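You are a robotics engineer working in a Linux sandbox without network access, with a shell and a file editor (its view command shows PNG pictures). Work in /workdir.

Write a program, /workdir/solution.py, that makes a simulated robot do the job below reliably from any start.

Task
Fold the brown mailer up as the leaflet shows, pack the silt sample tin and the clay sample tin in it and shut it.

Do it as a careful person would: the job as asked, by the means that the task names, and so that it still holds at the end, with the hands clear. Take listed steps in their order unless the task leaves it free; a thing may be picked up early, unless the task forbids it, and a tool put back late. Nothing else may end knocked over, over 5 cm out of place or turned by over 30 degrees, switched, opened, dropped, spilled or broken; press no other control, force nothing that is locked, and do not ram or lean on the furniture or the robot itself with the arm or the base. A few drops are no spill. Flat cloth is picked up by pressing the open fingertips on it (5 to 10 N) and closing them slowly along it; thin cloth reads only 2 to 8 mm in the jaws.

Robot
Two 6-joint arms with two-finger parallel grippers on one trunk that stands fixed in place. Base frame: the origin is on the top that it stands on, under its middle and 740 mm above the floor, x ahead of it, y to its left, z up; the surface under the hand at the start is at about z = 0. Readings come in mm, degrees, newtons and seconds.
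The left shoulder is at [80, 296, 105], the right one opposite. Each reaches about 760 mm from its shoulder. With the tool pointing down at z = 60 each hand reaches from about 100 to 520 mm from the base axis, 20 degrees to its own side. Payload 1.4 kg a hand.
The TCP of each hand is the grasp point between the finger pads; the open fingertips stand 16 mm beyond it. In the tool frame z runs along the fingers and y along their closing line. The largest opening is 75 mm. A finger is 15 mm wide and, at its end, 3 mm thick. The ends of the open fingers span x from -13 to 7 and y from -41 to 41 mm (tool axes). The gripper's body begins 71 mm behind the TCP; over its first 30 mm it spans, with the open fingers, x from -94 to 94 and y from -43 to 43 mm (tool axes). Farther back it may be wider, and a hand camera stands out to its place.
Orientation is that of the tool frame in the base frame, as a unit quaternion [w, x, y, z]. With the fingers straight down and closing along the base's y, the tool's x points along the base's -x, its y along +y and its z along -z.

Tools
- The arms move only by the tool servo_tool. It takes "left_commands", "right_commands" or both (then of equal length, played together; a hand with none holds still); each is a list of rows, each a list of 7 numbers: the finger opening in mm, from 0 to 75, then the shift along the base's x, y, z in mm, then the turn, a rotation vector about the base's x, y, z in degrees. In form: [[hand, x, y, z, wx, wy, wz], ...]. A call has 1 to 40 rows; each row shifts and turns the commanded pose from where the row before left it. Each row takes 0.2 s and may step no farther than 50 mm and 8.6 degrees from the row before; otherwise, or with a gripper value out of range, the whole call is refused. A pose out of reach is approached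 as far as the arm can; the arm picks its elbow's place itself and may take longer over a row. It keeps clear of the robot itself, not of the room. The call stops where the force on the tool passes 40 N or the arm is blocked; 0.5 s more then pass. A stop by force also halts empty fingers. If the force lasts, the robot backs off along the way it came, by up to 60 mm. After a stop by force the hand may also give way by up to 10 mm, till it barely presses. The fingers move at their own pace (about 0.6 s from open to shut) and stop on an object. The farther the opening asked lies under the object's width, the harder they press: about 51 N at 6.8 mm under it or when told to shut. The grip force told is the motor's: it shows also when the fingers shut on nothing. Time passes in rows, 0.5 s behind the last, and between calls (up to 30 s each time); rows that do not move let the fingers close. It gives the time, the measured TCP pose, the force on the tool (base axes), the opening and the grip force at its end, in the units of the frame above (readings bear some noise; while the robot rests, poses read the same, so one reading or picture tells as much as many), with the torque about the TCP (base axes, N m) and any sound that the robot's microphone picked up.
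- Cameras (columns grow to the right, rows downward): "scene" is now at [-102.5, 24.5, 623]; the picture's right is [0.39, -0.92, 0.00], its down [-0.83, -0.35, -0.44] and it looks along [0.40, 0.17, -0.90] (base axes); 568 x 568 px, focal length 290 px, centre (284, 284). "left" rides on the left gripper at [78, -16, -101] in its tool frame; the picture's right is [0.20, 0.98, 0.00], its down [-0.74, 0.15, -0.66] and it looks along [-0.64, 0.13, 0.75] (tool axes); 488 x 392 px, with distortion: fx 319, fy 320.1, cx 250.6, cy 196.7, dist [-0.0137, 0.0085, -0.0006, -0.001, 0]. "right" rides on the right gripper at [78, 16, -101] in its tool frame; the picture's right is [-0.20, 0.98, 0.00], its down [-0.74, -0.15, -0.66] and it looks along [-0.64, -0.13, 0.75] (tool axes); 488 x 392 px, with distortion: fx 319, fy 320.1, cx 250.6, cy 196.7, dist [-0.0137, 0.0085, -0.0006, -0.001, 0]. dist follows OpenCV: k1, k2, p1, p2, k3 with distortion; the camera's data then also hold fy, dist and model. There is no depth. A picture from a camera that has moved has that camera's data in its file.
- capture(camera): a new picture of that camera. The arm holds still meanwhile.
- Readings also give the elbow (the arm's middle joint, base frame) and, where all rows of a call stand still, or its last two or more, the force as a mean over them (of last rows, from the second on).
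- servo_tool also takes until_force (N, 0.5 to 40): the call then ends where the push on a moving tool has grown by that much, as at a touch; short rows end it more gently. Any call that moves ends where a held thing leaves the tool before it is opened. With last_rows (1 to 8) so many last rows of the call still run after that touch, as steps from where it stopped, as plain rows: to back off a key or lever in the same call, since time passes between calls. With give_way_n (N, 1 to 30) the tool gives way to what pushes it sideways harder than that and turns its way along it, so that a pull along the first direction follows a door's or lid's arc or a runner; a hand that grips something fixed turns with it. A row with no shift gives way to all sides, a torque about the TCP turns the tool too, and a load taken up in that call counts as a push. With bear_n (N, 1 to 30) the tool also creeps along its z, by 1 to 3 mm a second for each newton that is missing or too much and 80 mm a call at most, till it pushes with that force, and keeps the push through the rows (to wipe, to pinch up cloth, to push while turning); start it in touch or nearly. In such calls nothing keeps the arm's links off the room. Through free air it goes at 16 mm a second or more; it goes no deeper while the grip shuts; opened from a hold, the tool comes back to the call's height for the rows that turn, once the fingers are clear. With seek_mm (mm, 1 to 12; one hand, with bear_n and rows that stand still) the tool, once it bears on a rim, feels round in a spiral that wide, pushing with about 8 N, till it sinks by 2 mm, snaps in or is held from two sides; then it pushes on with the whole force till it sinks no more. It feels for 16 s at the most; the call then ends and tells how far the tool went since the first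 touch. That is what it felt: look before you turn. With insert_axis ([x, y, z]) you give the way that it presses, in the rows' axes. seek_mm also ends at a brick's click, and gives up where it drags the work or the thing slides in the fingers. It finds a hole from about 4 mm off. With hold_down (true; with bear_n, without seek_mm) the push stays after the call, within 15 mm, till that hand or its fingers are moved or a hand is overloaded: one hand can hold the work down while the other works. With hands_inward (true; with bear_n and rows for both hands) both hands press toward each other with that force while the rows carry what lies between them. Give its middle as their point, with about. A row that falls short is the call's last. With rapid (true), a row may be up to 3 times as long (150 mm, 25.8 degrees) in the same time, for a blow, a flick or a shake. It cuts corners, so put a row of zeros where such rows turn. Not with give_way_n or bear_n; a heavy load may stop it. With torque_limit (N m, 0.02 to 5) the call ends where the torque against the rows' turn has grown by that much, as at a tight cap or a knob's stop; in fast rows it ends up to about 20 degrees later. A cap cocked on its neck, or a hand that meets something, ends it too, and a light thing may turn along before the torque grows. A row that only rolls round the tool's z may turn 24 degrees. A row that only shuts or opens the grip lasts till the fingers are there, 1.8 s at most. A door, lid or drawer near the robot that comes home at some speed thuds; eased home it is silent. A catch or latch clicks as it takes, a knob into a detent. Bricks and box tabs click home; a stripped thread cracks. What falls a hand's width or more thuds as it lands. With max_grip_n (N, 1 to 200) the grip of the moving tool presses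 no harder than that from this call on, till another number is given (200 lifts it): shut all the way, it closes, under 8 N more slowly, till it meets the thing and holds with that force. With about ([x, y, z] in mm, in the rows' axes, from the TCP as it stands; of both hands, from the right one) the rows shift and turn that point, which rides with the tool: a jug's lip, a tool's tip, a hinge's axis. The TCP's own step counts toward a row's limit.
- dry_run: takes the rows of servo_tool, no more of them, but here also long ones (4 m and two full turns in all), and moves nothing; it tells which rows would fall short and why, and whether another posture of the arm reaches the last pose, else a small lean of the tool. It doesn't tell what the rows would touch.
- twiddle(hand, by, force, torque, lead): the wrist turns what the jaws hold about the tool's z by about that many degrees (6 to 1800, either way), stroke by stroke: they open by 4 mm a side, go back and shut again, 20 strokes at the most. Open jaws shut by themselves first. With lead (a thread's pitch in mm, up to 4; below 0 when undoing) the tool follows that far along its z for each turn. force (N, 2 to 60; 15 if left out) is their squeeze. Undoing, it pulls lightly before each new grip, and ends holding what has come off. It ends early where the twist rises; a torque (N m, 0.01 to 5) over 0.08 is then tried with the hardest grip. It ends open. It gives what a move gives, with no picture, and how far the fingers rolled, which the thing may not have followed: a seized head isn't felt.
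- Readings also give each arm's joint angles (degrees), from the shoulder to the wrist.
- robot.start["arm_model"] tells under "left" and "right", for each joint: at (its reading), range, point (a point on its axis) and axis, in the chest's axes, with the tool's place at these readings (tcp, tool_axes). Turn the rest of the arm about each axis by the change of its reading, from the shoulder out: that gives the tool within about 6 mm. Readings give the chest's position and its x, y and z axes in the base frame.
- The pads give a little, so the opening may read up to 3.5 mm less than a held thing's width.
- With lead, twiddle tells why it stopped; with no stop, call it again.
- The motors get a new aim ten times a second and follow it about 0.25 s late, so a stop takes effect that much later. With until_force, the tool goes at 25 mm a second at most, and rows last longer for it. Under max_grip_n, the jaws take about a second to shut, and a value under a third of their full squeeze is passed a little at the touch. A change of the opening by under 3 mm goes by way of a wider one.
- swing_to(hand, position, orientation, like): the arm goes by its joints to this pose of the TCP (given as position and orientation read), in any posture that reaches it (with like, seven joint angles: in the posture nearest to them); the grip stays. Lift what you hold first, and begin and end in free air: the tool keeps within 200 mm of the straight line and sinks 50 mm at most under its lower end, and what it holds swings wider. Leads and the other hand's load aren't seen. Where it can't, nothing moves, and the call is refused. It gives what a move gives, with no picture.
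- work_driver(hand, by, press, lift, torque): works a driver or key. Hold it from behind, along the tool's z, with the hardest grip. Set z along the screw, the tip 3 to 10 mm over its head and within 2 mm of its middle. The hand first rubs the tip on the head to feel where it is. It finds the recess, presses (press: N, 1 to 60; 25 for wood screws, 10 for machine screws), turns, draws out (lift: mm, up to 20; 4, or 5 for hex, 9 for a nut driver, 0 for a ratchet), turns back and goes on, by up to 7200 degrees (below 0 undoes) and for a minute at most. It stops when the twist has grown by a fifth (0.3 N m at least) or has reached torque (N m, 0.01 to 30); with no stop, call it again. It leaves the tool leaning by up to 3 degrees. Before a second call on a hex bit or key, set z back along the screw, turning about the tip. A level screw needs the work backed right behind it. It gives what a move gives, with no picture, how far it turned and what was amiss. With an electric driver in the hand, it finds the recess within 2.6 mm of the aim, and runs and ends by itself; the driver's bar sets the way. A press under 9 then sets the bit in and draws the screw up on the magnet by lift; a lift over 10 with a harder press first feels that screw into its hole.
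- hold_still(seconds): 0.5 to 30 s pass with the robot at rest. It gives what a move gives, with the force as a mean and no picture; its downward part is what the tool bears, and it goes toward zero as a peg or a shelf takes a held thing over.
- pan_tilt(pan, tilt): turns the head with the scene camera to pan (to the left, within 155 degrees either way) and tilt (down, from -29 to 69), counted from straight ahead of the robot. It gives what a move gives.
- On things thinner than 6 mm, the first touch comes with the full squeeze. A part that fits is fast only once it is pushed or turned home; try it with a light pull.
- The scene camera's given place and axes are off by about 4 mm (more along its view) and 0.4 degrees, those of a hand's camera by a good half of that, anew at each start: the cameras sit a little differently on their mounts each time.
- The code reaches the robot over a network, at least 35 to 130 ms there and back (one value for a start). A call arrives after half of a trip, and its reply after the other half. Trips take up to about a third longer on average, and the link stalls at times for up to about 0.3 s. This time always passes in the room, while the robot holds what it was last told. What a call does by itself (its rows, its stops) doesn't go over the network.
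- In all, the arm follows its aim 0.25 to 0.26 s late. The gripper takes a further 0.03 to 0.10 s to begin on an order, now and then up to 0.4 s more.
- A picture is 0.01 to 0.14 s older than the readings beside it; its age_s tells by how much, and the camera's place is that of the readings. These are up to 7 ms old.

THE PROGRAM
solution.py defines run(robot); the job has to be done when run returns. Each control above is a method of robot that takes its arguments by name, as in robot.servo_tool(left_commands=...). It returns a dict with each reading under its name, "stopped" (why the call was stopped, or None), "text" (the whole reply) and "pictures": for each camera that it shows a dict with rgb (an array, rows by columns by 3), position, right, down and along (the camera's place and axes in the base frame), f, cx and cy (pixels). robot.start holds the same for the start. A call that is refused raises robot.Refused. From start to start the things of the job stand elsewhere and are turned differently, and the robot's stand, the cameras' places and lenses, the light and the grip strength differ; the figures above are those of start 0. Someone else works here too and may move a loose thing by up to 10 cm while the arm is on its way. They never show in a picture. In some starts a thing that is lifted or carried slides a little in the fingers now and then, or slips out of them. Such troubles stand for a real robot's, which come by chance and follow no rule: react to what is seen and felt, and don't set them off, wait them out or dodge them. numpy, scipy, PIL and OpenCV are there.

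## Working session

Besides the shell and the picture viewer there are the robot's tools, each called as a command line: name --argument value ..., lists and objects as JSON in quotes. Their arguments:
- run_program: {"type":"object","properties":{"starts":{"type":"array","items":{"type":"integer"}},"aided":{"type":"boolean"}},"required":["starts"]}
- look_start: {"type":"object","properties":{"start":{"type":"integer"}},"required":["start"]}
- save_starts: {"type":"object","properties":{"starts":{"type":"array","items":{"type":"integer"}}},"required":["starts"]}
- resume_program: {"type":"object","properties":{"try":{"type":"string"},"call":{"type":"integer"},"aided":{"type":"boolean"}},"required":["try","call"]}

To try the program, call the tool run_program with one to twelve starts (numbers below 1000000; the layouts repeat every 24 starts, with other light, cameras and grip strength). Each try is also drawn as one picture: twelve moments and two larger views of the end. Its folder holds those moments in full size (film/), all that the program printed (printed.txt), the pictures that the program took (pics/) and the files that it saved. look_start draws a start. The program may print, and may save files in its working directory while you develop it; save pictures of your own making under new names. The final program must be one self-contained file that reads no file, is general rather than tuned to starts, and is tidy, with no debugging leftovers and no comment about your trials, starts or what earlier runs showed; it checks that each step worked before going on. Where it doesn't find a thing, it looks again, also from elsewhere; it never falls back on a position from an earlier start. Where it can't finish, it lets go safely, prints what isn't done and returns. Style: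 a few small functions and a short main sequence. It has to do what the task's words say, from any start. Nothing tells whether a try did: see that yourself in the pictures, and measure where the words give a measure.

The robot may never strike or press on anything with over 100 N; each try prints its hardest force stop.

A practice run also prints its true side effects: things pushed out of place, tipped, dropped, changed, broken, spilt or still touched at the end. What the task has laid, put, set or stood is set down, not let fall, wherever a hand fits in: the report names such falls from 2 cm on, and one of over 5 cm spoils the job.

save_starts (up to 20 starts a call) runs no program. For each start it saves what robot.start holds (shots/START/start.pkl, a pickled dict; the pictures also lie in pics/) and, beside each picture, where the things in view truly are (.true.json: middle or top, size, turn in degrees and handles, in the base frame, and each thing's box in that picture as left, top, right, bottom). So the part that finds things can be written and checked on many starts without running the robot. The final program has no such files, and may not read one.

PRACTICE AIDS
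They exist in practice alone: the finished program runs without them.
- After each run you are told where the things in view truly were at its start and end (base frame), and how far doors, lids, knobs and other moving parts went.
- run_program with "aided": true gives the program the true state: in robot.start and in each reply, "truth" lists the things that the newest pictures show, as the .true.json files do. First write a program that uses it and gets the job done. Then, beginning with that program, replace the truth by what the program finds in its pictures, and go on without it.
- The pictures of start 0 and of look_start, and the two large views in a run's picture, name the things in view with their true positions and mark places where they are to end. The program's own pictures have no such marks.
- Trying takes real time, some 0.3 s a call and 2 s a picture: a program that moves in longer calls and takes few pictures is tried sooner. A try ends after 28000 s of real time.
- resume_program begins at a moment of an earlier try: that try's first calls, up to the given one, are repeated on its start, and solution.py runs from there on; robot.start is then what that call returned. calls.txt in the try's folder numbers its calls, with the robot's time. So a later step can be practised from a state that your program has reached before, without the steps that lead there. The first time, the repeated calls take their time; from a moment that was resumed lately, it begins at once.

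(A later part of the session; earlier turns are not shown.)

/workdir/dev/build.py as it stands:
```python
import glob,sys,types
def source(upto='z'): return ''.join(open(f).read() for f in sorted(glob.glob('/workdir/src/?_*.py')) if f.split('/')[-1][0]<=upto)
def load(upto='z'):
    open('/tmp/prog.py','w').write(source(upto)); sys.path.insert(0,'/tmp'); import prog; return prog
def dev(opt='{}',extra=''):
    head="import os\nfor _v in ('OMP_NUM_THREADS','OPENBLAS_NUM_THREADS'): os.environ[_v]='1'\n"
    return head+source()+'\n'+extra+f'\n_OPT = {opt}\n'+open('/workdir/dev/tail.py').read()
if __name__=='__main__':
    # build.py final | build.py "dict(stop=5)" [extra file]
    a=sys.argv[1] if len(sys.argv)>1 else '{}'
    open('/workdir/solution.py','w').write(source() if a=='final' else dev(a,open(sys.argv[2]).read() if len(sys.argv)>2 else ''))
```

```bash
cd /workdir; cat src/f_blank.py src/b_things.py
```

```text
# ---------------------------------------------------------------- getting to know the place

CELL = 10
GROUND = np.stack(np.meshgrid(np.arange(-400, 801, CELL), np.arange(-800, 801, CELL), [0.], indexing='ij'), -1)[:, :, 0]


def on_ground(layer, points, coarse=1):
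    cells = np.rint((points[..., :2] - GROUND[0, 0, :2]) / (CELL * coarse)).astype(int)
    return layer[np.clip(cells[..., 0], 0, layer.shape[0] - 1), np.clip(cells[..., 1], 0, layer.shape[1] - 1)]


def table_map(picture, mailer):
    """How far each cell of the ground is inside the table: the smooth, bright surface round the blank."""
    pixels = picture.project(GROUND)
    light = np.log(picture.sample(cv2.medianBlur(picture.rgb.sum(2), 5), pixels) + .01)
    apart = mailer.distance(GROUND)
    seen = (picture.sample(picture.clear, pixels) > .5) & (apart > 12)
    near = seen & (apart < 50)
    smooth = cv2.morphologyEx(light, cv2.MORPH_GRADIENT, np.ones((2, 2))) < .07
    alike = seen & smooth & (np.abs(light - np.median(light[near]) + .05) < .4)
    patches = cv2.connectedComponents(alike.astype(np.uint8), connectivity=4)[1]
    table = np.isin(patches, patches[near & alike]) | (apart < 5)
    nearest = distance_transform_edt(~(seen | table), return_distances=False, return_indices=True)
    table = cv2.morphologyEx(table[tuple(nearest)].astype(np.uint8), cv2.MORPH_CLOSE, np.ones((13, 13)))
    return CELL * distance_transform_edt(cv2.medianBlur(table, 11))


def note_tins(job, picture):
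    """Takes the tins that the picture shows in place of the nearest known ones, and gives them."""
    seen = find_tins(picture)
    apart = [(min([FAR] + [norm(foot - other) for other in seen]), foot) for foot in job.tins]
    job.tins = (seen + [foot for distance, foot in sorted(apart, key=lambda a: -a[0]) if distance > 45])[:2]
    return seen


def survey(job):
    """Finds the leaflet, the blank and the table with the head's camera."""
    rig = job.rig
    first = rig.robot.start['pictures']['scene']
    job.leaflet = find_leaflet(rig.picture('scene', None, first)[0])
    note_tins(job, rig.picture('scene', job.leaflet, first)[0])
    job.park(*SIDE)
    best = 0
    for pan, tilt in ((0, 64), (-40, 60), (40, 60), (130, 69), (-130, 69)):
        rig.call('pan_tilt', pan=pan, tilt=tilt)
        job.leaflet = job.leaflet or find_leaflet(job.picture('scene'))
        picture = job.picture('scene')
        mailer = search_pose(picture, Mailer({'x': 150}), 450, range(0, 360, 6))
        mailer, edges, share = fit_outline(picture, mailer, {'x': 20, 'y': 20, 'yaw': 10}, (6, 4, 3, 2))
        if share > .5 and len(edges.pixels) > best:
            best, job.mailer = len(edges.pixels), mailer
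            job.table = table_map(picture, mailer) if job.table is None else job.table
        if job.leaflet and job.mailer:
            break
    if pan:
        rig.call('pan_tilt', pan=0, tilt=64)
    if not job.mailer:
        raise Trouble('the blank is not seen')


def viewpoints(job, hand, targets, distances):
    """Postures, with ample room round the hand, in which its camera looks at the targets; and the camera's frames."""
    count, mount = len(targets), job.rig.mounts[hand]
    R = (rot(Z, job.random.uniform(0, 360, count)) @ rot(Y, job.random.uniform(130, 180, count))
         @ rot(Z, job.random.uniform(0, 360, count)))
    eyes = targets - R[..., 2] * job.random.uniform(*distances, (count, 1))
    axes = R @ mount.R.T
    q = job.rig.posture_for(hand, eyes + axes @ (TIP - mount.p), axes)
    good = np.flatnonzero((spare(q) > 8) & (np.abs(q[:, 4] - 90) < 60))
    centres, gaps = job.gaps(hand, q[good], job.rig.gap[hand])
    wrists = centres[:, BALL_LINK > 2]
    within = (wrists[..., 0] + np.abs(wrists[..., 1])).max(1) < max(640, np.abs(targets[:, :2]).sum(1).max() + 60)
    good = good[((gaps - ROOM_IN_TRANSIT).min(1) > [16, 15, 35, 35, 25, 25]).all(1) & within]
    return q[good], [Frame(eyes[k], R[k]) for k in good]


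def spread_views(job, hand, count):
    """Postures that show much of the blank's outline and are as unlike each other and earlier ones as can be."""
    targets = job.mailer.frame.out(job.random.uniform((-70, -30, 0), (70, 140, 0), (2500, 3)))
    q, cameras = viewpoints(job, hand, targets, (200, 330))
    lens, outline = job.rig.lenses[hand], job.mailer.place(EDGE_POINT, EDGE_PANEL)[::9]
    size = np.array(lens.clear.shape[::-1])
    shown = np.array([(np.abs(lens.project(outline, camera) / size - .5) < .48).all(1).mean() for camera in cameras])
    q = q[shown > min(.55, np.percentile(shown, 60))]
    used = [posture(hand, s.tool_read.p, s.tool_read.R) for s in job.sightings if s.camera == hand] or [PARK]
    chosen = []
    for _ in range(count):
        chosen.append(q[norm((q[:, None] - np.array(used + chosen)) * [1.5, 1.5, 1.5, 1, 1, .6]).min(1).argmax()])
    tour = [job.rig.q(hand)]
    while chosen:
        tour.append(chosen.pop(int(np.abs(np.array(chosen) - tour[-1]).max(1).argmin())))
    return tour[1:]


def sighting(job, camera):
    picture, read = job.rig.picture(camera, job.leaflet)
    edges = blank_edges(picture, job.mailer)
    return [Sighting(camera, picture, read, camera in SIDE and job.rig.read(camera), edges, len(job.lies))] if edges else []


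def learn_errors(job, views=7):
    """Works out how far the arms and cameras are from their readings by looking at the flat blank from many postures."""
    for hand in SIDE:
        for _ in range(3):
            job.look()
            lie, seen = job.mailer, sighting(job, 'scene')
            for q in spread_views(job, hand, views):
                with suppress(NoWay):
                    job.travel(hand, q)
                    seen += sighting(job, hand)
            job.park(hand)
            job.look()
            if len(seen) > views - 2 and norm(job.mailer.frame.p - lie.frame.p) < 3:
                break
        else:
            raise Trouble(f'the {hand} camera does not make out the blank')
        job.sightings += seen
        job.lies.append(lie)
    job.rig.errors, job.lies = calibrate(job.sightings, job.lies)
    job.mailer = job.lies[-1]
    job.look()


# ---------------------------------------------------------------- the tins

GRIP_HEIGHT = 6


def holds_tin(job, hand):
    return job.rig.gap[hand] == 0 and job.rig.opening(hand) > 35


def search_tins(job, *likely):
    """Looks with the head's camera and then, till both tins are known, with the hands' at the likely spots and all round."""
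    note_tins(job, job.picture('scene'))
    around = [vec(x, y * s, 0) for x, y in ((60, 130), (130, 470), (300, 200), (340, 440), (480, 480)) for s in (1, -1)]
    for spot in (*likely, *around):
        if len(job.tins) == 2:
            return
        hand = 'left' if spot[1] > 0 else 'right'
        job.park(OTHER[hand])
        q, _ = viewpoints(job, hand, np.tile(spot, (1500, 1)), (230, 300))
        for goal in q[np.argsort(np.abs(q - job.rig.q(hand)).max(1))[:3]]:
            with suppress(NoWay):
                job.travel(hand, goal)
                note_tins(job, job.picture(hand))
                break
    if len(job.tins) < 2:
        raise Trouble('a sample tin is not seen')


def grip_options(hand, foot, leans=()):
    """Ways to grip a tin that stands here, from straight above or with these leans."""
    home = bearing(arm_base(hand) - foot)
    turned = [(0, aim(home, 0, roll)) for roll in range(0, 360, 20)]
    turned += [(lean, aim(home + turn, lean, roll)) for lean in leans for turn in range(-90, 91, 30) for roll in (0, 180)]
    grips = [(lean, Way(foot + Z * GRIP_HEIGHT, axes, 75)) for lean, axes in turned]
    return [(hand, 2 * lean, [grip.moved(grip.axes[:, 2] * -60), grip]) for lean, grip in grips]


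def pick_up(job, hand, ways):
    """Grips the tin at the last waypoint and lifts it off the table. False if it is elsewhere or does not stay in the fingers."""
    rig, foot = job.rig, ways[-1].tip * [1, 1, 0]
    job.park(OTHER[hand])
    job.reach(hand, ways[0])
    job.tins = [other for other in job.tins if norm(other - foot) > 1]
    shift = min((seen - foot for seen in note_tins(job, job.picture(hand))), key=norm, default=X * FAR)
    if norm(shift) > 12:
        if len(job.tins) < 2:
            search_tins(job, foot)
        return False
    above, grip = (way.moved(shift, step=15) for way in ways)
    rig.follow(hand, [above.moved(grip.axes[:, 2] * 25)])
    if rig.follow(hand, [grip], until_force=22):
        rig.follow(hand, [replace(grip, gap=0, stay=.8), grip.moved(Z * 25, gap=0, step=12)])
        if holds_tin(job, hand):
            job.tins = [other for other in job.tins if norm(other - foot) > 20]
            return True
    rig.follow(hand, [above])
    return False


def rest_options(job, hand, grip):
    """Ways to set down a tin, held so, out of the way and within easy reach."""
    options = []
    for foot in (vec(x, y * SIDE[hand], 0) for x in (130, 215, 290) for y in (400, 440, 480)):
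        if job.mailer.distance(foot) > 70 and all(norm(foot - other) > 105 for other in job.tins):
            sure = on_ground(job.table, foot) > 50
            cost = norm(foot - vec(215, 400 * SIDE[hand], 0)) / 20 if sure else norm(foot - arm_base(hand))
            for turn in range(0, 360, 30):
                down = Way(foot + Z * GRIP_HEIGHT, rot(Z, turn) @ grip.axes, 75)
                options.append((hand, cost + abs(wrap(turn)) / 60, [down.moved(Z * 25), down]))
    return options


def move_aside(job, foot):
    """Makes one try at standing the tin beside an arm."""
    for hand in sorted(SIDE, key=lambda h: norm(foot - arm_base(h))):
        taking = job.best_of(grip_options(hand, foot, (20, 35)))
        leaving = taking and job.best_of(rest_options(job, hand, taking[1][-1]))
        if leaving:
            break
    else:
        raise Trouble('a sample tin cannot be moved aside')
    if pick_up(job, *taking):
        above, down = leaving[1]
        job.reach(hand, replace(above, gap=0))
        if holds_tin(job, hand):
            job.rig.follow(hand, [replace(down, gap=0), replace(down, stay=.6),
                                  down.moved(down.axes[:, 2] * -65, step=20)])
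            job.tins.append(down.tip * [1, 1, 0])
        job.park(hand)


def clear_table(job):
    """Finds both tins and moves those that stand where the mailer is to be folded."""
    for _ in range(12):
        search_tins(job)
        foot = min(job.tins, key=lambda foot: abs(foot[1]))
        if abs(foot[1]) > 350:
            return job.park(*SIDE)
        move_aside(job, foot)
    raise Trouble('a sample tin does not stay in the fingers')


# ---------------------------------------------------------------- sliding the flat blank

FRICTION_MIDDLE, FRICTION_RADIUS = vec(0, 51.5, 0), 132
PUSH_LEAN, PUSH_RUN_UP, PUSH_LAG = 18, 13, 5


def push_table():
    """Every push on an edge, in the blank's frame: the fingertip's path, and the blank's shift and turn along it."""
    right = [(202, -24, 180), (202, 0, 180), (202, 24, 180), (178, 49.3, -90), (178, -49.3, 90), (120, 169, 180),
             (30, 262, -90), (30, -108.5, 90), (68, -108.5, 90)]
    paths, shifts, turns = [], [], []
    for u, v, inward in right + [(-u, v, 180 - inward) for u, v, inward in right] + [(0, 262, -90)]:
        for slant in (-10, 0, 10):
            point, force = vec(u, v, 0), heading(inward + slant)
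            spin = np.cross(point - FRICTION_MIDDLE, force)[2] / FRICTION_RADIUS ** 2
            speed = norm(force + spin * np.cross(Z, point - FRICTION_MIDDLE))
            for length in (10, 18, 30, 45, 65, 90, 115, 145):
                travel = np.linspace(0, length, 7) / speed
                turn = np.degrees(spin * travel)
                shift = rot(Z, turn / 2) @ (force - spin * np.cross(Z, FRICTION_MIDDLE))
                shift *= (travel * np.sinc(turn / 360))[:, None]
                path = shift + rot(Z, turn) @ (point + PUSH_LAG * heading(inward))
                paths.append(np.r_[[point - PUSH_RUN_UP * heading(inward)], path])
                shifts.append(shift)
                turns.append(turn)
    return np.array(paths), np.array(shifts), np.array(turns)


PUSH_PATH, PUSH_SHIFT, PUSH_TURN = push_table()


def push_axes(azimuth, roll):
    """The fingers trail, so that the arm's give lifts them rather than digs them in."""
    return aim(azimuth, PUSH_LEAN, roll) @ rot(Y, -14)


def reach_map(job):
    """For cells of the ground and twelve directions, one bit for each hand and roll that can push there."""
    cells = GROUND[::3, ::3]
    bits = np.zeros((*cells.shape[:2], 12), int)
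    for first, hand in zip((0, 12), SIDE):
        near = (np.abs(norm(cells - arm_base(hand)) - 360) < 235) & (cells[..., 0] > -130) & (cells[..., 0] < 520)
        for direction, roll in np.ndindex(12, 12):
            free = job.ease(hand, cells[near], push_axes(30 * direction, 30 * roll), alone=True) > 8
            bits[near, direction] |= free << (first + roll)
    return bits


def plan_push(job, bits, goal, slack, barred, inside):
    """The first of the fewest pushes found that bring the blank to the goal (x, y, yaw); None if none are found.

    A beam search, in which the blank's middle stays so far inside the table."""
    outline = EDGE_POINT[::12]
    room = np.min([norm(GROUND - foot) - TIN_RADIUS for foot in job.tins]
                  + [leaflet_distance(job.leaflet, GROUND) if job.leaflet else GROUND[..., 2] + FAR], 0)
    least = min(15, on_ground(room, job.mailer.frame.out(outline)).min() - 3)
    poses, firsts, visited = job.mailer.pose[None], None, set()
    for _ in range(14):
        R, places = rot(Z, poses[:, 2]), poses * [1, 1, 0]
        paths = PUSH_PATH[:, [0, 4, 7]] @ np.swapaxes(R, 1, 2)[:, None] + places[:, None, None]
        shared = np.bitwise_and.reduce(on_ground(bits, paths, 3), axis=2)
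        direction = np.rint(bearing(paths[:, :, 2] - paths[:, :, 0]) / 30).astype(int)[..., None] + [-1, 0, 1]
        able = np.take_along_axis(shared, direction % 12, 2).any(2) & (on_ground(job.table, paths) > 20).all(2)
        able &= (on_ground(room, paths) > 15).all(2)
        if firsts is None:
            able[:, barred] = False
        parent, push = np.nonzero(able)
        after = places[parent] + apply(R[parent], PUSH_SHIFT[push, -1]) + (poses[parent, 2] + PUSH_TURN[push, -1])[:, None] * Z
        middle = after * [1, 1, 0] + rot(Z, after[:, 2]) @ FRICTION_MIDDLE
        miss = np.abs(pose_misses(after, goal) / slack).max(1)
        away = norm(middle - np.r_[goal[:2], 0] - rot(Z, goal[2]) @ FRICTION_MIDDLE) / 110
        order = np.argsort(np.where(miss < .7, miss - 1, away + np.abs(wrap(after[:, 2] - goal[2])) / 45))[:6000]
        order = order[on_ground(job.table, middle[order]) >= inside]
        stages = rot(Z, poses[parent[order], 2:] + PUSH_TURN[push[order]][:, 2::2])
        swept = (outline @ np.swapaxes(stages, 2, 3) + places[parent[order], None, None]
                 + (PUSH_SHIFT[push[order]][:, 2::2] @ np.swapaxes(R[parent[order]], 1, 2))[:, :, None])
        kept = []
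        for k in order[on_ground(room, swept).min((1, 2)) >= least]:
            key = tuple(np.rint(after[k] / [20, 20, 8]))
            if miss[k] < .7:
                return push[k] if firsts is None else firsts[parent[k]]
            if key not in visited and len(kept) < 250:
                visited.add(key)
                kept.append(k)
        if not kept:
            break
        poses, firsts = after[kept], push[kept] if firsts is None else firsts[parent[kept]]


def push_blank(job, push):
    """Makes one of the table's pushes. False if no hand can, or there is no table to start from."""
    path, frame = PUSH_PATH[push], job.mailer.frame
    along = heading(bearing(path[-1] - path[1]))
    options = [(hand, abs(turn) / 5, [Way(tip, push_axes(bearing(along) + turn, roll)).placed(frame)
                                      for tip in (path[0] + Z * 45, path[0], path[4], path[-1], path[-1] + Z * 45)])
               for hand in SIDE for turn in range(-45, 46, 15) for roll in range(0, 360, 15)]
    found = job.best_of(options, alone=True)
    if not found:
        return False
    hand, (above, start, *_) = found
    job.park(OTHER[hand])
    try:
        job.reach(hand, above)
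        job.look()
        if norm(job.mailer.frame.out(path[0]) - start.tip) > 5:
            return True
        shift = job.rig.land(hand, start)
    except Trouble:
        return False
    job.rig.follow(hand, [replace(start, tip=frame.out(tip) + shift - Z * min(5, 1 + 2 * k), step=5,
                                  push=frame.R @ along * 3 - Z * 2) for k, tip in enumerate(path[1:])])
    job.lift(hand)
    x, y, _ = frame.out(PUSH_SHIFT[push, -1])
    job.mailer = job.mailer.at((x, y, wrap(job.mailer['yaw'] + PUSH_TURN[push, -1])))
    job.look()
    return True


def lay_blank(job, goal=(96, 15, -88), slack=(9, 16, 6)):
    """Slides the blank, push by push on its edges, to where both hands can work on it."""
    bits, barred = None, []
    for _ in range(30):
        if job.mailer.is_near(goal, slack):
            return job.park(*SIDE)
        bits = reach_map(job) if bits is None else bits
        plans = (plan_push(job, bits, goal, slack, barred, inside) for inside in (120, 85, 50))
        push = next((push for push in plans if push is not None), None)
        if push is None:
            raise Trouble('no way is found to slide the blank into place')
        barred = [] if push_blank(job, push) else barred + [push]
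    raise Trouble('the blank does not slide into place')


# ---------------------------------------------------------------- the things' shapes

CARD = 3
TIN_RADIUS, TIN_HEIGHT = 23.5, 23
LEAFLET_LEAN = 26.8
SHEET = Frame(vec(0, 0, 0), rot(X, 90 - LEAFLET_LEAN))  # the printed face, from the middle of its foot


def cut_out():
    """The panels: parent, a point of the crease, the bearing from the crease outwards, outline."""
    def box(u0, u1, v0, v1):
        return [(u0, v0), (u1, v0), (u1, v1), (u0, v1)]
    flap = [(72, 213.6), (72, 236), (69, 250), (62, 258), (52, 262)]
    ear = [(85, 56), (130, 56), (133, 60), (133, 90), (109, 105), (85, 106.5)]
    wing = [(77, 109.5), (85, 112), (95, 119), (108, 134), (120, 152), (120, 186), (77, 205)]
    panels = {'base': (None, (0, 0), 0, box(-88.3, 88.3, -54, 54)),
              'front': ('base', (0, -54), -90, box(-85, 85, -108.5, -54)),
              'back': ('base', (0, 54), 90, box(-85, 85, 54, 108.9)),
              'lid': ('back', (0, 108.9), 90, box(-77, 77, 108.9, 213.6)),
              'flap': ('lid', (0, 213.6), 90, flap + [(-u, v) for u, v in flap[::-1]])}
    for hand, s in SIDE.items():
        for name, parent, u, outline in (
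                ('front ear', 'front', 85, np.multiply(ear, [1, -1])), ('back ear', 'back', 85, ear),
                ('wing', 'lid', 77, wing), ('wall', 'base', 88.3, box(88.3, 143.3, -54.3, 54.3)),
                ('rim', f'{hand} wall', 143.3, box(143.3, 150.2, -50.5, 50.5)),
                ('lining', f'{hand} rim', 150.2, [(150.2, -50.5), (202, -48), (202, 48), (150.2, 50.5)])):
            panels[f'{hand} {name}'] = (parent, (-s * u, 0), 90 + 90 * s, np.multiply(outline, [-s, 1]))
    return {name: (parent, vec(*crease, CARD / 2), np.cross(heading(out), Z), np.insert(vec(*outline), 2, 0, axis=1))
            for name, (parent, crease, out, outline) in panels.items()}


PANELS = cut_out()


def edge_samples(step=4):
    """Points along all the panels' edges, the edges' directions there, and the panels' numbers."""
    rows = []
    for number, (*_, outline) in enumerate(PANELS.values()):
        for a, b in zip(outline, np.roll(outline, -1, 0)):
            n = round(norm(b - a) / step)
            rows += [(*(a + (b - a) * (k + .5) / n), *((b - a) / norm(b - a)), number) for k in range(n)]
    rows = np.array(rows)
    return rows[:, :3], rows[:, 3:6], rows[:, 6].astype(int)


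EDGE_POINT, EDGE_ALONG, EDGE_PANEL = edge_samples()


def pose_misses(poses, goal):
    return np.stack([poses[..., 0] - goal[0], poses[..., 1] - goal[1], wrap(poses[..., 2] - goal[2])], -1)


class Mailer:
    """The mailer in one state: x, y, z, pitch, roll, yaw and each panel's angle at its crease; 0 if left out."""

    def __init__(self, state):
        self.state = state
        self.frame = Frame(vec(self['x'], self['y'], self['z']),
                           rot(Z, self['yaw']) @ rot(X, self['pitch']) @ rot(Y, self['roll']))
        self.pose, self.panels = vec(self['x'], self['y'], self['yaw']), {}
        for name, (parent, crease, axis, _) in PANELS.items():
            R = rot(axis, self[name])
            self.panels[name] = self.panels.get(parent, self.frame) @ Frame(crease - R @ crease, R)

    def __getitem__(self, name):
        return self.state.get(name, 0.)

    def but(self, changes):
        return Mailer({**self.state, **changes})

    def at(self, pose):
        return self.but(dict(zip(('x', 'y', 'yaw'), pose)))

    def misses(self, pose):
        return pose_misses(self.pose, pose)

    def is_near(self, pose, slack):
        return (np.abs(self.misses(pose)) < slack).all()

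    def place(self, points, panels):
        """Where points of the flat blank are now."""
        frames = self.panels.values()
        return apply(np.array([f.R for f in frames])[panels], points) + np.array([f.p for f in frames])[panels]

    def solids(self):
        """The corners of each panel's two faces."""
        return [self.panels[name].out(np.array([outline, outline + Z * CARD])) for name, (*_, outline) in PANELS.items()]

    def distance(self, points):
        return np.min([box_distance(self.panels[name].into(points), outline.min(0), outline.max(0) + Z * CARD)
                       for name, (*_, outline) in PANELS.items()], 0)


def box_distance(points, low, high):
    return norm(points - np.clip(points, low, high))


def leaflet_distance(leaflet, points):
    """From the wedge that holds the sheet and its prop."""
    local = leaflet.into(points)
    beyond = np.stack([np.abs(local[..., 0]) - 210, local[..., 1] - 193, local[..., 2] - 265,
                       SHEET.into(local)[..., 2]], -1)
    return np.where(beyond.max(-1) > 0, norm(np.maximum(beyond, 0)), beyond.max(-1))
```

```bash
cd /workdir; cat dev/tail.py; cat dev/at.py; cat dev/view.py; ls runs/080_start34
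```

```text
# ================================================================ development only
import pickle as _pk, time as _time, traceback as _tb, os as _os, sys as _sys
np.set_printoptions(precision=1, suppress=True, linewidth=220)
_NAMES = {'front wall': 'front', 'back wall': 'back', 'lid': 'lid', 'tuck flap': 'flap'}
for _h in SIDE:
    _NAMES.update({f'{_h} front ear': f'{_h} front ear', f'{_h} back ear': f'{_h} back ear', f'{_h} lid wing': f'{_h} wing',
                   f'{_h} outer wall': f'{_h} wall', f'{_h} wall top': f'{_h} rim', f'{_h} inner wall': f'{_h} lining'})
_SHORT = {n: (n[0] + ''.join(w[:1] if i < len(n.split()) - 2 else w[:2] for i, w in enumerate(n.split()[1:])) if ' ' in n else n) for n in _NAMES.values()}


class _D:
    n = 0; log = []; truth = {}; job = None; lines = []; states = {}; pics = 0


def _say(*a):
    _D.lines.append(' '.join(str(x) for x in (_D.n, *a)))


def _angles():
    t = _D.truth
    o = [f"{_SHORT[v]}={t[k]['now']:.0f}" for k, v in _NAMES.items() if k in t and abs(t[k]['now']) > 1.5]
    m = t.get('brown mailer')
    return ' '.join(o) + (f" @{m['centre'][0]:.0f},{m['centre'][1]:.0f},{m['yaw']:.0f}" + (f" tilt{m['tilt']}" if m['tilt'] > 1 else '') if m else '')


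def _where():
    return '<'.join(f.name for f in _tb.extract_stack()[::-1] if f.name[0] not in '_<' and f.name not in ('call', 'play', 'follow', 'run'))[:70]


def _note(name, r):
    t = r.get('truth', [])
    for x in t.get('things', []) if isinstance(t, dict) else t:
        _D.truth[x['name'].replace('brown mailer ', '')] = x
    j = _D.job
    _D.log.append(dict(n=_D.n, name=name, where=_where(), known=dict(_D.truth), stopped=r.get('stopped'),
                       cams={c: {a: b for a, b in p.items() if a != 'rgb'} for c, p in r.get('pictures', {}).items()},
                       state={k: v for k, v in j.rig.reading.items() if k[:4] in ('left', 'righ', 'cloc')},
                       sent={h: (f.p, f.R) for h, f in j.rig.sent.items()}, errors=dict(j.rig.errors),
                       mailer=j.mailer and dict(j.mailer.state), leaflet=j.leaflet and (j.leaflet.p, j.leaflet.R), tins=list(j.tins)))
    odd = [l[:170] for l in r.get('text', '').split('\n') if l and name in ('servo_tool', 'swing_to', 'hold_still') and not l.startswith(('left_', 'right_', 'clock', 'chest', 'head', 'left joints allow', 'right joints allow', 'stops so far'))]
    if odd: _say('   !', _where(), odd)


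_call = Rig.call
def _dcall(self, name, **kw):
    r = _call(self, name, **kw); _D.n += 1; _note(name, r); return r
Rig.call = _dcall


def _wrap(owner, name, after):
    f = getattr(owner, name) if isinstance(owner, type) else owner[name]
    def _g(*a, **k):
        r = f(*a, **k); after(r, *a, **k); return r
    setattr(owner, name, _g) if isinstance(owner, type) else owner.__setitem__(name, _g)


def _loc(h):
    j = _D.job; f = j.mailer.frame
    return f"{h[0]} {f.into(j.rig.here(h).tip)} F{j.rig.force(h) @ f.R} g{j.rig.opening(h)}"


def _looked(share, job, **k):
    m, t = job.mailer, _D.truth.get('brown mailer')
    e = f"err {vec(m['x'] - t['centre'][0], m['y'] - t['centre'][1], wrap(m['yaw'] - t['yaw']))}" if t else f"{vec(m['x'], m['y'], m['yaw'])}"
    _say('  look', f'{share:.2f}', e, f"back {m['back']:.0f}" if m['back'] else '', {n: m[n] for n in k if n != 'back'} or '', _where()[:40])
_wrap(Job, 'look', _looked)
_wrap(Job, 'stroke', lambda r, job, h, *a: _say(' stroke', _where()[:30], _loc(h), _angles()))
_wrap(Rig, 'land', lambda r, rig, h, w: _say('  land', h[0], r))
_wrap(Rig, 'first_blocked', lambda r, rig, h, rows: r is None or _say('  blocked', h, r, 'goal', posture(h, rows[-1][0].p, rows[-1][0].R), _where()[:50]))
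_wrap(Job, 'route', lambda r, job, h, goal, *a: r is not None or _say('  no route', h, job.rig.q(h), 'goal', goal, _where()[:50]))
_wrap(Rig, 'pin', lambda r, rig, h, w: _say('  pin', _loc(h)))
_wrap(globals(), 'push_blank', lambda r, job, p: _say(' push', r, p, PUSH_PATH[p, 0, :2], f'len {norm(PUSH_PATH[p, -1] - PUSH_PATH[p, 1]):.0f} turn {PUSH_TURN[p, -1]:.0f}', _angles()))
_wrap(globals(), 'find_tins', lambda r, pic: _say('  tins', *r, 'true', [_D.truth.get(c + ' sample tin', {}).get('centre') for c in ('silt', 'clay')], _where()[:30]))
_wrap(globals(), 'pick_up', lambda r, job, h, w: _say(' pick_up', h, w[-1].tip, r, job.rig.opening(h)))
_wrap(globals(), 'calibrate', lambda r, s, l: _say(' calibrate', len(s), *[(h, r[0][h]) for h in r[0]]))
if _OPT.get('trace'):
    _follow = Rig.follow
    def _dfollow(self, hand, ways, **k):
        if len(ways) < 4 or k or not _OPT['trace'](_D.job, _where()): return _follow(self, hand, ways, **k)
        for w in ways:
            _follow(self, hand, [w]); _say('    way', _D.job.mailer.frame.into(w.tip), _loc(hand), _angles())
        return True
    Rig.follow = _dfollow


def _dump(job):
    r = job.rig
    return dict(n=_D.n, truth=dict(_D.truth), errors=r.errors, sent={h: (f.p, f.R) for h, f in r.sent.items()}, gap=dict(r.gap), astray=set(r.astray),
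                lenses={h: (p.K, p.clear.shape) for h, p in r.lenses.items()}, mounts={h: (f.p, f.R) for h, f in r.mounts.items()},
                mailer=job.mailer and dict(job.mailer.state), leaflet=job.leaflet and (job.leaflet.p, job.leaflet.R), table=None if job.table is None else job.table.astype(np.int16),
                tins=list(job.tins), reading={k: v for k, v in r.reading.items() if k[:4] in ('left', 'righ', 'cloc')},
                sightings=[(s.camera, s.picture.K, (s.camera_read.p, s.camera_read.R), s.tool_read and (s.tool_read.p, s.tool_read.R), vars(s.edges), s.lie) for s in job.sightings],
                lies=[dict(m.state) for m in job.lies], more={k: v for k, v in vars(job).items() if isinstance(v, (int, float, tuple))})


def _lens(K, shape=(392, 488)):
    p = object.__new__(Picture); p.K = K; p.clear = np.ones(shape, np.float32); return p


def _restore(robot, d):
    job = object.__new__(Job); r = job.rig = object.__new__(Rig)
    r.robot, r.reading, r.errors, r.gap, r.astray, r.clicks = robot, d['reading'], d['errors'], d['gap'], d['astray'], 0
    r.sent = {h: Frame(*f) for h, f in d['sent'].items()}; r.mounts = {h: Frame(*f) for h, f in d['mounts'].items()}
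    r.lenses = {h: _lens(*v) for h, v in d['lenses'].items()}
    job.mailer = d['mailer'] and Mailer(d['mailer']); job.leaflet = d['leaflet'] and Frame(*d['leaflet']); job.table, job.tins = d['table'], list(d['tins'].values() if isinstance(d['tins'], dict) else d['tins'])
    job.sightings = [Sighting(c, _lens(K), Frame(*a), b and Frame(*b), Edges(**e), l) for c, K, a, b, e, l in d['sightings']]
    job.lies = [Mailer(m) for m in d['lies']]; job.random = np.random.default_rng(1); vars(job).update(d['more'])
    _D.n, _D.truth = d['n'], d['truth']
    return job


def run(robot):
    first = 0
    if _OPT.get('resume'):
        import glob as _glob
        found = [(abs(d['reading']['clock'] - robot.start['clock']) / 100 + sum(norm(np.subtract(d['reading'][h + '_position'], robot.start[h + '_position'])) for h in SIDE), k, f, d)
                 for name in _OPT['resume'].split() for f in _glob.glob(f'/workdir/runs/{name}*/states.pkl') for k, d in _pk.load(open(f, 'rb')).items()]
        off, first, f, d = min(found, key=lambda f: f[0]); print('resumed', f.split('/')[-2], first, round(off, 2)); job = _restore(robot, d)
    else:
        job = Job(robot)
    _D.job = job; _note('start', robot.start); steps = _OPT.get('steps', lambda s: s)(list(STEPS))
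    try:
        for number, (name, step, *arguments) in list(enumerate(steps))[first:_OPT.get('stop')]:
            _D.states[number] = _dump(job); t0 = _time.process_time()
            _say(f'== {number} {name}')
            def _logged(*a):
                try: step(*a)
                except (Trouble, robot.Refused) as e:
                    where = [f'{f.name}:{f.lineno}' for f in _tb.extract_tb(e.__traceback__)][1:]
                    _say('TROUBLE', repr(e), where, _angles()); print('trouble', number, _D.n, repr(e)[:120], [w for w in where if w[0] != '_'][:3], _angles()); raise
            persist(job, _logged, *arguments, **({'tries': _OPT['tries']} if 'tries' in _OPT else {}))
            _say(f"== done {number} clock {job.rig.reading['clock']:.0f} cpu {_time.process_time() - t0:.0f}", _angles())
        _D.states[number + 1] = _dump(job); print('ALL OK', job.rig.reading['clock'], _angles())
    except Exception as e:
        where = [f'{f.name}:{f.lineno}' for f in _tb.extract_tb(e.__traceback__)][1:]
        _say('FAILED', repr(e), where); print('FAILED', number, repr(e)[:200], where, _angles())
        if not _OPT.get('mock'): job.rig.call('capture', camera='scene')
    finally:
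        open('trace.txt', 'w').write('\n'.join(_D.lines) + '\n'); _pk.dump(_D.log, open('log.pkl', 'wb')); _pk.dump(_D.states, open('states.pkl', 'wb'))
from view import *
def show(L,n,hands=SIDE,near=True):
    e=L[n]; r=rig_of(e); m=Mailer(e['mailer']); t=true_mailer(e['known'])
    looks=[k for k in L if k<=n and L[k]['name']=='capture' and 'scene' in L[k]['cams'] and 'brown mailer' in L[k]['known'] and k+1 in L][-3:]
    off=np.median([Mailer(L[k+1]['mailer']).pose-true_mailer(L[k]['known']).pose for k in looks],0); t=t.at(t.pose+off*[1,1,0]); f=t.frame; out=[]
    for h in hands:
        w=r.here(h); s=true_tool(h,r.sent[h],r.errors[h]); q=posture(h,r.read(h).p,r.read(h).R); c=r.centres(h,q,r.opening(h))
        d=sorted((round(float(x)),i,name) for name,(*_,o) in PANELS.items() for i,x in enumerate(box_distance(t.panels[name].into(c),o.min(0),o.max(0)+Z*3)-BALL_RADIUS))[:3]
        out.append(f"{h[0]} {f.into(w.tip)} cmd{f.into(s.out(TIP))} F{r.force(h)@f.R} read{vec(*e['state'][h+'_wrist_force'])@f.R}"+(f' {d}' if near else ''))
    o=[posture(h,r.read(h).p,r.read(h).R) for h in SIDE]; g=(ball_gaps(r.centres('left',o[0],r.opening('left')),r.centres('right',o[1],r.opening('right')),BALL_RADIUS)-BALL_RADIUS).min()
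    print(n,e['name'][:5],e['where'][:22],t.pose,f'arms {g:.0f}',*out,sep=' ' if len(hands)==1 else ' ')
if __name__=='__main__':
    L=load(sys.argv[1]); hands=[h for h in SIDE if h[0] in sys.argv[2]]
    for a in sys.argv[3:]:
        lo,*hi=map(int,a.split('-'))
        for n in range(lo,(hi or [lo])[0]+1):
            if L[n]['name'] in('servo_tool','hold_still'): show(L,n,hands,'n' in sys.argv[2])
from off import *
from PIL import Image
import os
def load(run):
    d=glob.glob(f'/workdir/runs/{run}*')[0]; L=pickle.load(open(d+'/log.pkl','rb'))
    caps=[e for e in L if e['name']=='capture']; fs=[f for f in sorted(glob.glob(d+'/pics/*.png'),key=lambda f:int(os.path.basename(f).split('_')[0])) if '/000_' not in f]
    fs=fs[len(fs)-len(caps):] if len(fs)>=len(caps) else fs
    for e,f in zip(caps,fs): e['file']=f
    return {e['n']:e for e in L}
def rig_of(e):
    r=object.__new__(Rig); r.reading=e['state']; r.errors=e['errors']; r.sent={h:Frame(*f) for h,f in e['sent'].items()}; r.gap={h:r.opening(h) for h in SIDE}; return r
def pic_of(e):
    (cam,c),=e['cams'].items(); data=dict(c,rgb=np.array(Image.open(e['file']).convert('RGB')))
    return rig_of(e).picture(cam,e['leaflet'] and Frame(*e['leaflet']),data)[0]
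def job_of(e):
    j=object.__new__(Job); j.rig=rig_of(e); j.mailer=Mailer(e['mailer']); j.leaflet=e['leaflet'] and Frame(*e['leaflet']); j.tins=list(e['tins'].values() if isinstance(e['tins'],dict) else e['tins']); j.picture=lambda c:pic_of(e); j.random=np.random.default_rng(0); return j
def crop(im,pic,m,r=110):
    c=pic.project(m.frame.out(vec(0,30,40))).astype(int); c=np.clip(c,r,np.array(im.shape[1::-1])-r); return im[c[1]-r:c[1]+r,c[0]-r:c[0]+r]
if __name__=='__main__':
    L=load(sys.argv[1]); ims=[]; plain='-p' in sys.argv
    for n in [int(a) for a in sys.argv[2:] if a[0]!='-']:
        e=L[n]; pic=pic_of(e); m=Mailer((L.get(n+1) or e)['mailer'])
        im=np.array(Image.open(e['file']).convert('RGB')) if plain else draw(pic,match_edges(pic,m,2),m)
        ims.append(cv2.resize(crop(im,pic,m),None,fx=2,fy=2,interpolation=cv2.INTER_CUBIC) if 'scene' in e['cams'] else im)
    sheet(ims,min(3,len(ims)))
calls.txt
film
film.png
log.pkl
pics
printed.txt
solution.py
states.pkl
trace.txt
```

```bash
cd /workdir; cat dev/body.py; cat dev/scan.py; cat dev/s1.py; cut -c1-220 runs/080_start34/trace.txt | head -60
```

```text
import build,pickle,sys; P=build.load(); from prog import *
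np.set_printoptions(precision=1,suppress=True,linewidth=200)
def report(h,q,gap=0):
    c=ball_centres(h,q,gap); inner=np.flatnonzero(BALL_LINK<=1); out=[]
    for i in np.flatnonzero(BALL_LINK>=2):
        for j in inner:
            if BALL_LINK[i]>=3: out.append((norm(c[i]-c[j])-BALL_RADIUS[i]-BALL_RADIUS[j],i,'own',j))
        for j,b in enumerate(STAND): out.append((norm(c[i]-b[:3])-BALL_RADIUS[i]-b[3],i,'stand',j))
    print(h,q,[(round(d),int(i),k,int(j)) for d,i,k,j in sorted(out)[:4]])
if __name__=='__main__':
  for r,n,h in (('077_start18',190,'right'),('076_start1',199,'left')):
    L=[e for e in pickle.load(open(f'/workdir/runs/{r}/log.pkl','rb')) if e['n']==n][0]
    s=L['state']; p,R=L['sent'][h]; print(r,s[h+'_position'],p,s[h+'_joint angles'])
    report(h,posture(h,p,R),56)
    report(h,posture(h,vec(*s[h+'_position']),Rotation.from_quat(np.roll(s[h+'_orientation'],-1)).as_matrix()),56)
    print(L['errors'][h])
import build,itertools; P=build.load(); from prog import *
np.set_printoptions(precision=0,suppress=True,linewidth=200)
def job_at(leafx=395):
    j=object.__new__(Job); r=j.rig=object.__new__(Rig); r.errors={h:np.zeros(21) for h in SIDE}; r.gap={h:0 for h in SIDE}; r.sent={h:tool_frame(h,PARK) for h in SIDE}
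    j.tins=[]; j.mailer=None; j.leaflet=Frame(vec(leafx,0,0),rot(Z,-90)) if leafx else None; j.random=np.random.default_rng(0); return j
def dense(ways,n=2):
    o=[ways[0]]
    for a,b in zip(ways,ways[1:]): o+=[Way(f.p,f.R,b.gap) for f,_ in between(Frame(a.tip,a.axes),Frame(b.tip,b.axes),0,40)]
    return o
def marg(j,pose,hand,ways,other=None):
    """self, other, table, leaf, joint"""
    j.mailer=Mailer(dict(zip(('x','y','yaw'),pose))); o=OTHER[hand]; j.rig.sent[o]=tool_frame(o,PARK)
    if other is not None: w=other.placed(j.mailer.frame); j.rig.sent[o]=tool_frame(o,j.rig.posture_for(o,w.tip,w.axes))
    W=[w.placed(j.mailer.frame) for w in ways]; q=j.rig.posture_for(hand,np.array([w.tip for w in W]),np.array([w.axes for w in W])); j.mailer=None
    g=j.gaps(hand,q,max(w.gap for w in ways))[1]; g[:,IS_FINGER,3]=99; g=g.min((0,1)); return np.r_[g[[0,1,3,4]],spare(q).min()]
def box(c,d): return [np.add(c,np.multiply(d,k)) for k in itertools.product((-1,1),repeat=3)]
def worst(j,poses,*a): return np.min([marg(j,p,*a) for p in poses],0)
def pinw(tip,axes): return [Way(vec(*tip),axes),Way(vec(*tip)+Z*45,axes)]
if __name__=='__main__':
    j=job_at()
    pr=prise_ways(vec(77,168,0),0,43,-90,10,.35,50); pr+=[pr[0].moved(Z*45)]; ll=lid_lift_ways(); ll+=[ll[0].moved(Z*45)]
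    for c in ((95,0,-90),(105,0,-90),(105,10,-84),(110,0,-90),(110,10,-84)):
        B=box(c,(10,15,5)); p1=pinw((-10,165,3),aim(-150,25,-90)); p2=pinw((-20,-5,3),aim(210,15,-45))
        print(c,'pin1',worst(j,B,'left',p1),'prise',worst(j,B,'right',pr,p1[0]),'pin2',worst(j,B,'left',p2),'lift',worst(j,B,'right',ll,p2[0]))
from scan import *
def tipjac(h,q):
    p,R,a=chain(h,q); return np.cross(a,p[6]+R[5]@TIP-p[:6])/1000
def cq(h,w,push=True):
    q=posture(h,w.tip-w.axes@TIP,w.axes)
    return q+np.degrees(tipjac(h,q)@w.push/STIFFNESS) if push else q
def scanpin(name,B,ways,M,push,opts,cur):
    LQ=[]; res=[]; leaf=Frame(vec(395,0,0),rot(Z,-90))
    for p in B:
        f=Mailer(dict(zip(('x','y','yaw'),p))).frame; LQ.append((f,ball_centres('right',np.array([cq('right',w.placed(f),k) for w in ways for k in(0,1)]),0)))
    for o in [cur]+list(opts):
        u,v,az,lean,roll=o; w=Way(vec(u,v,3),aim(az,lean,roll),0,push); m=np.full(5,99.)
        for f,R in LQ:
            a=w.placed(f); q=np.array([cq('left',a,0),cq('left',a),cq('left',a.moved(Z*45),0)]); c=ball_centres('left',q,0)
            m=np.minimum(m,[(body_gaps(c)-BALL_RADIUS)[:,BALL_LINK>0].min(),min((ball_gaps(R,c[k],BALL_RADIUS)-BALL_RADIUS).min() for k in(0,1)),(np.min([box_distance(M.panels[n].into(f.into(c[0])),PANELS[n][3].min(0),PANELS[n][3].max(0)+Z*3) for n in('back','lid','flap','left wing','left back ear','front','left front ear')if M[n] or M['back']>5 and 'front' not in n]+[c[0,:,0]*0+99],0)-BALL_RADIUS).min()+4,spare(q).min()*1.5,(leaflet_distance(leaf,c)-BALL_RADIUS).min()-8])
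            if m.min()<0 and o!=cur: break
        res.append((m.min(),o,m))
    print(name,res[0][1:])
    for r in sorted(res,key=lambda r:-r[0])[:8]: print('  ',r[1:])
0 == 0 finding the blank
0   tins [191. 198.   0.] true [[187.0, 193.0, 12.0], [168.0, -466.0, 12.0]] note_tins<survey<persist
8 == done 0 clock 8 cpu 2  @148,-116,-81
8 == 1 learning the arms
9   look 0.84 err [-2.3  3.6 -0.5]   learn_errors<persist
34   look 0.83 err [-2.1  3.7 -0.5]   learn_errors<persist
35   look 0.85 err [-2.1  3.4 -0.5]   learn_errors<persist
60   look 0.84 err [-2.2  3.7 -0.5]   learn_errors<persist
60  calibrate 16 ('left', array([ 0.5, -0.2, -0.2,  2.1,  1.2,  0.2,  0. ,  0. ,  0.3,  0.7,  5.9,  0.5, -1.7,  0.2, -0.4, -0.5,  2. ,  0.4, -0.1, -0. ,  0. ])) ('right', array([-0.1, -0.9, -0.6, -0.4,  1.5, -0.8,  0.3, 
61   look 0.98 err [-4.2  2.7 -0.3]   learn_errors<persist
61 == done 1 clock 72 cpu 13  @148,-116,-81
61 == 2 moving the tins aside
62   tins [181. 193.   0.] true [[187.0, 193.0, 12.0], [168.0, -466.0, 12.0]] note_tins<search_tins<clear_ta
65   tins true [[187.0, 193.0, 12.0], [168.0, -466.0, 12.0]] note_tins<search_tins<clear_ta
70   tins true [[187.0, 193.0, 12.0], [168.0, -466.0, 12.0]] note_tins<search_tins<clear_ta
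75   tins true [[187.0, 193.0, 12.0], [168.0, -466.0, 12.0]] note_tins<search_tins<clear_ta
80   tins [ 164. -459.    0.] true [[187.0, 193.0, 12.0], [168.0, -466.0, 12.0]] note_tins<search_tins<clear_ta
85   tins [185. 195.   0.] true [[187.0, 193.0, 12.0], [168.0, -466.0, 12.0]] note_tins<pick_up<move_aside<c
88  pick_up left [181. 193.   6.] True 45.1
94   tins [216. 401.   0.] true [[216.0, 399.0, 12.0], [168.0, -466.0, 12.0]] note_tins<search_tins<clear_ta
94 == done 2 clock 122 cpu 2  @148,-116,-81
94 == 3 laying the blank ready
97   look 0.97 err [-4.3  2.8 -0.3]   push_blank<lay_blank<persist
99   land r [ 1.7  0.6 -1.1]
102   look 0.97 err [-4.5  2.5  0.2]   push_blank<lay_blank<persist
102  push True 133 [133. 169.] len 89 turn 18  @129,-83,-63
105   look 0.97 err [-4.9  3.1  0.1]   push_blank<lay_blank<persist
107   land r [-0.7  1.9  0.9]
110   look 0.96 err [-4.6  4.1 -0.8]   push_blank<lay_blank<persist
110  push True 7 [215. -24.] len 144 turn -16  @80,47,-73
113   look 0.98 err [-4.2  3.6 -0.7]   push_blank<lay_blank<persist
115   land r [-0.1  0.6  0.9]
118   look 0.97 err [-4.3  2.9 -0.3]   push_blank<lay_blank<persist
118  push True 98 [178.  -62.3] len 30 turn 6  @89,48,-69
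123   look 0.96 err [-3.7  1.  -0.1]   push_blank<lay_blank<persist
125   land l [-0.6 -0.4  2.2]
128   look 0.98 err [-3.9  1.9 -0.7]   push_blank<lay_blank<persist
128  push True 349 [-133.  169.] len 89 turn -18  @93,14,-88
130 == done 3 clock 203 cpu 16  @93,14,-88
130 == 4 learning the arms there
131   look 0.98 err [-3.8  2.5 -0.7]   learn_errors<persist
156   look 0.98 err [-3.8  2.4 -0.7]   learn_errors<persist
157   look 0.97 err [-3.9  2.5 -0.7]   learn_errors<persist
182   look 0.97 err [-3.9  2.5 -0.7]   learn_errors<persist
182  calibrate 32 ('left', array([ 0.5, -0.2,  0.7,  1.8,  0.9,  0.1,  0.1, -0.1,  0.5,  0.9,  6.9, -0.4, -1.7,  0.1, -0.8, -0.2,  2.4,  0.6,  0.1,  0. ,  0. ])) ('right', array([ 0.4, -0.3, -0.1, -0.7,  1.6, -0.1,  0.1,
183   look 1.00 err [-4.2  2.1 -0.7]   learn_errors<persist
183 == done 4 clock 268 cpu 15  @93,14,-88
183 == 5 lifting the lid
186   look 1.00 err [-4.   1.6 -0.7]   approach<pin_down<prise_wing<lift_lid<pe
188   land l [-0.2 -1.4  1.4]
189   pin l [-49.4 148.    1.5] F[  4.9   0.6 -20.3] g0.0
192   look 0.99 err [-4.   1.7 -0.7]   approach<prise<prise_wing<lift_lid<persi
194   land r [-0.7  0.9  0.2]
196  stroke prise<prise_wing<lift_lid<pers r [107.  167.5  31.4] F[-8.3  0.2 -4.3] g0.0 rwi=43 @93,14,-88
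197  stroke prise_wing<lift_lid<persist r [129.1 167.1  53.9] F[ 1.3 -2.1 -0.5] g0.0 rwi=17 @93,14,-88
201   look 1.00 err [-4.3  1.4 -0.5]   approach<pin_down<lift_lid<persist
203   land l [0.  0.2 1.3]
204    ! pin<pin_down<lift_lid<persist ["left hand out of reach, approached as far as the arm can: row 3 (row 3: the arm would meet the robot's body; short by 6.0 mm and 1.0 degrees)"]
204 TROUBLE Trouble('an arm fell short') ['lift_lid:1598', 'pin_down:1567', '_g:1903', 'pin:760', 'follow:721', 'play:706'] rwi=17 @93,14,-88
212   look 1.00 err [-4.   2.  -0.7]   withdraw<persist
```

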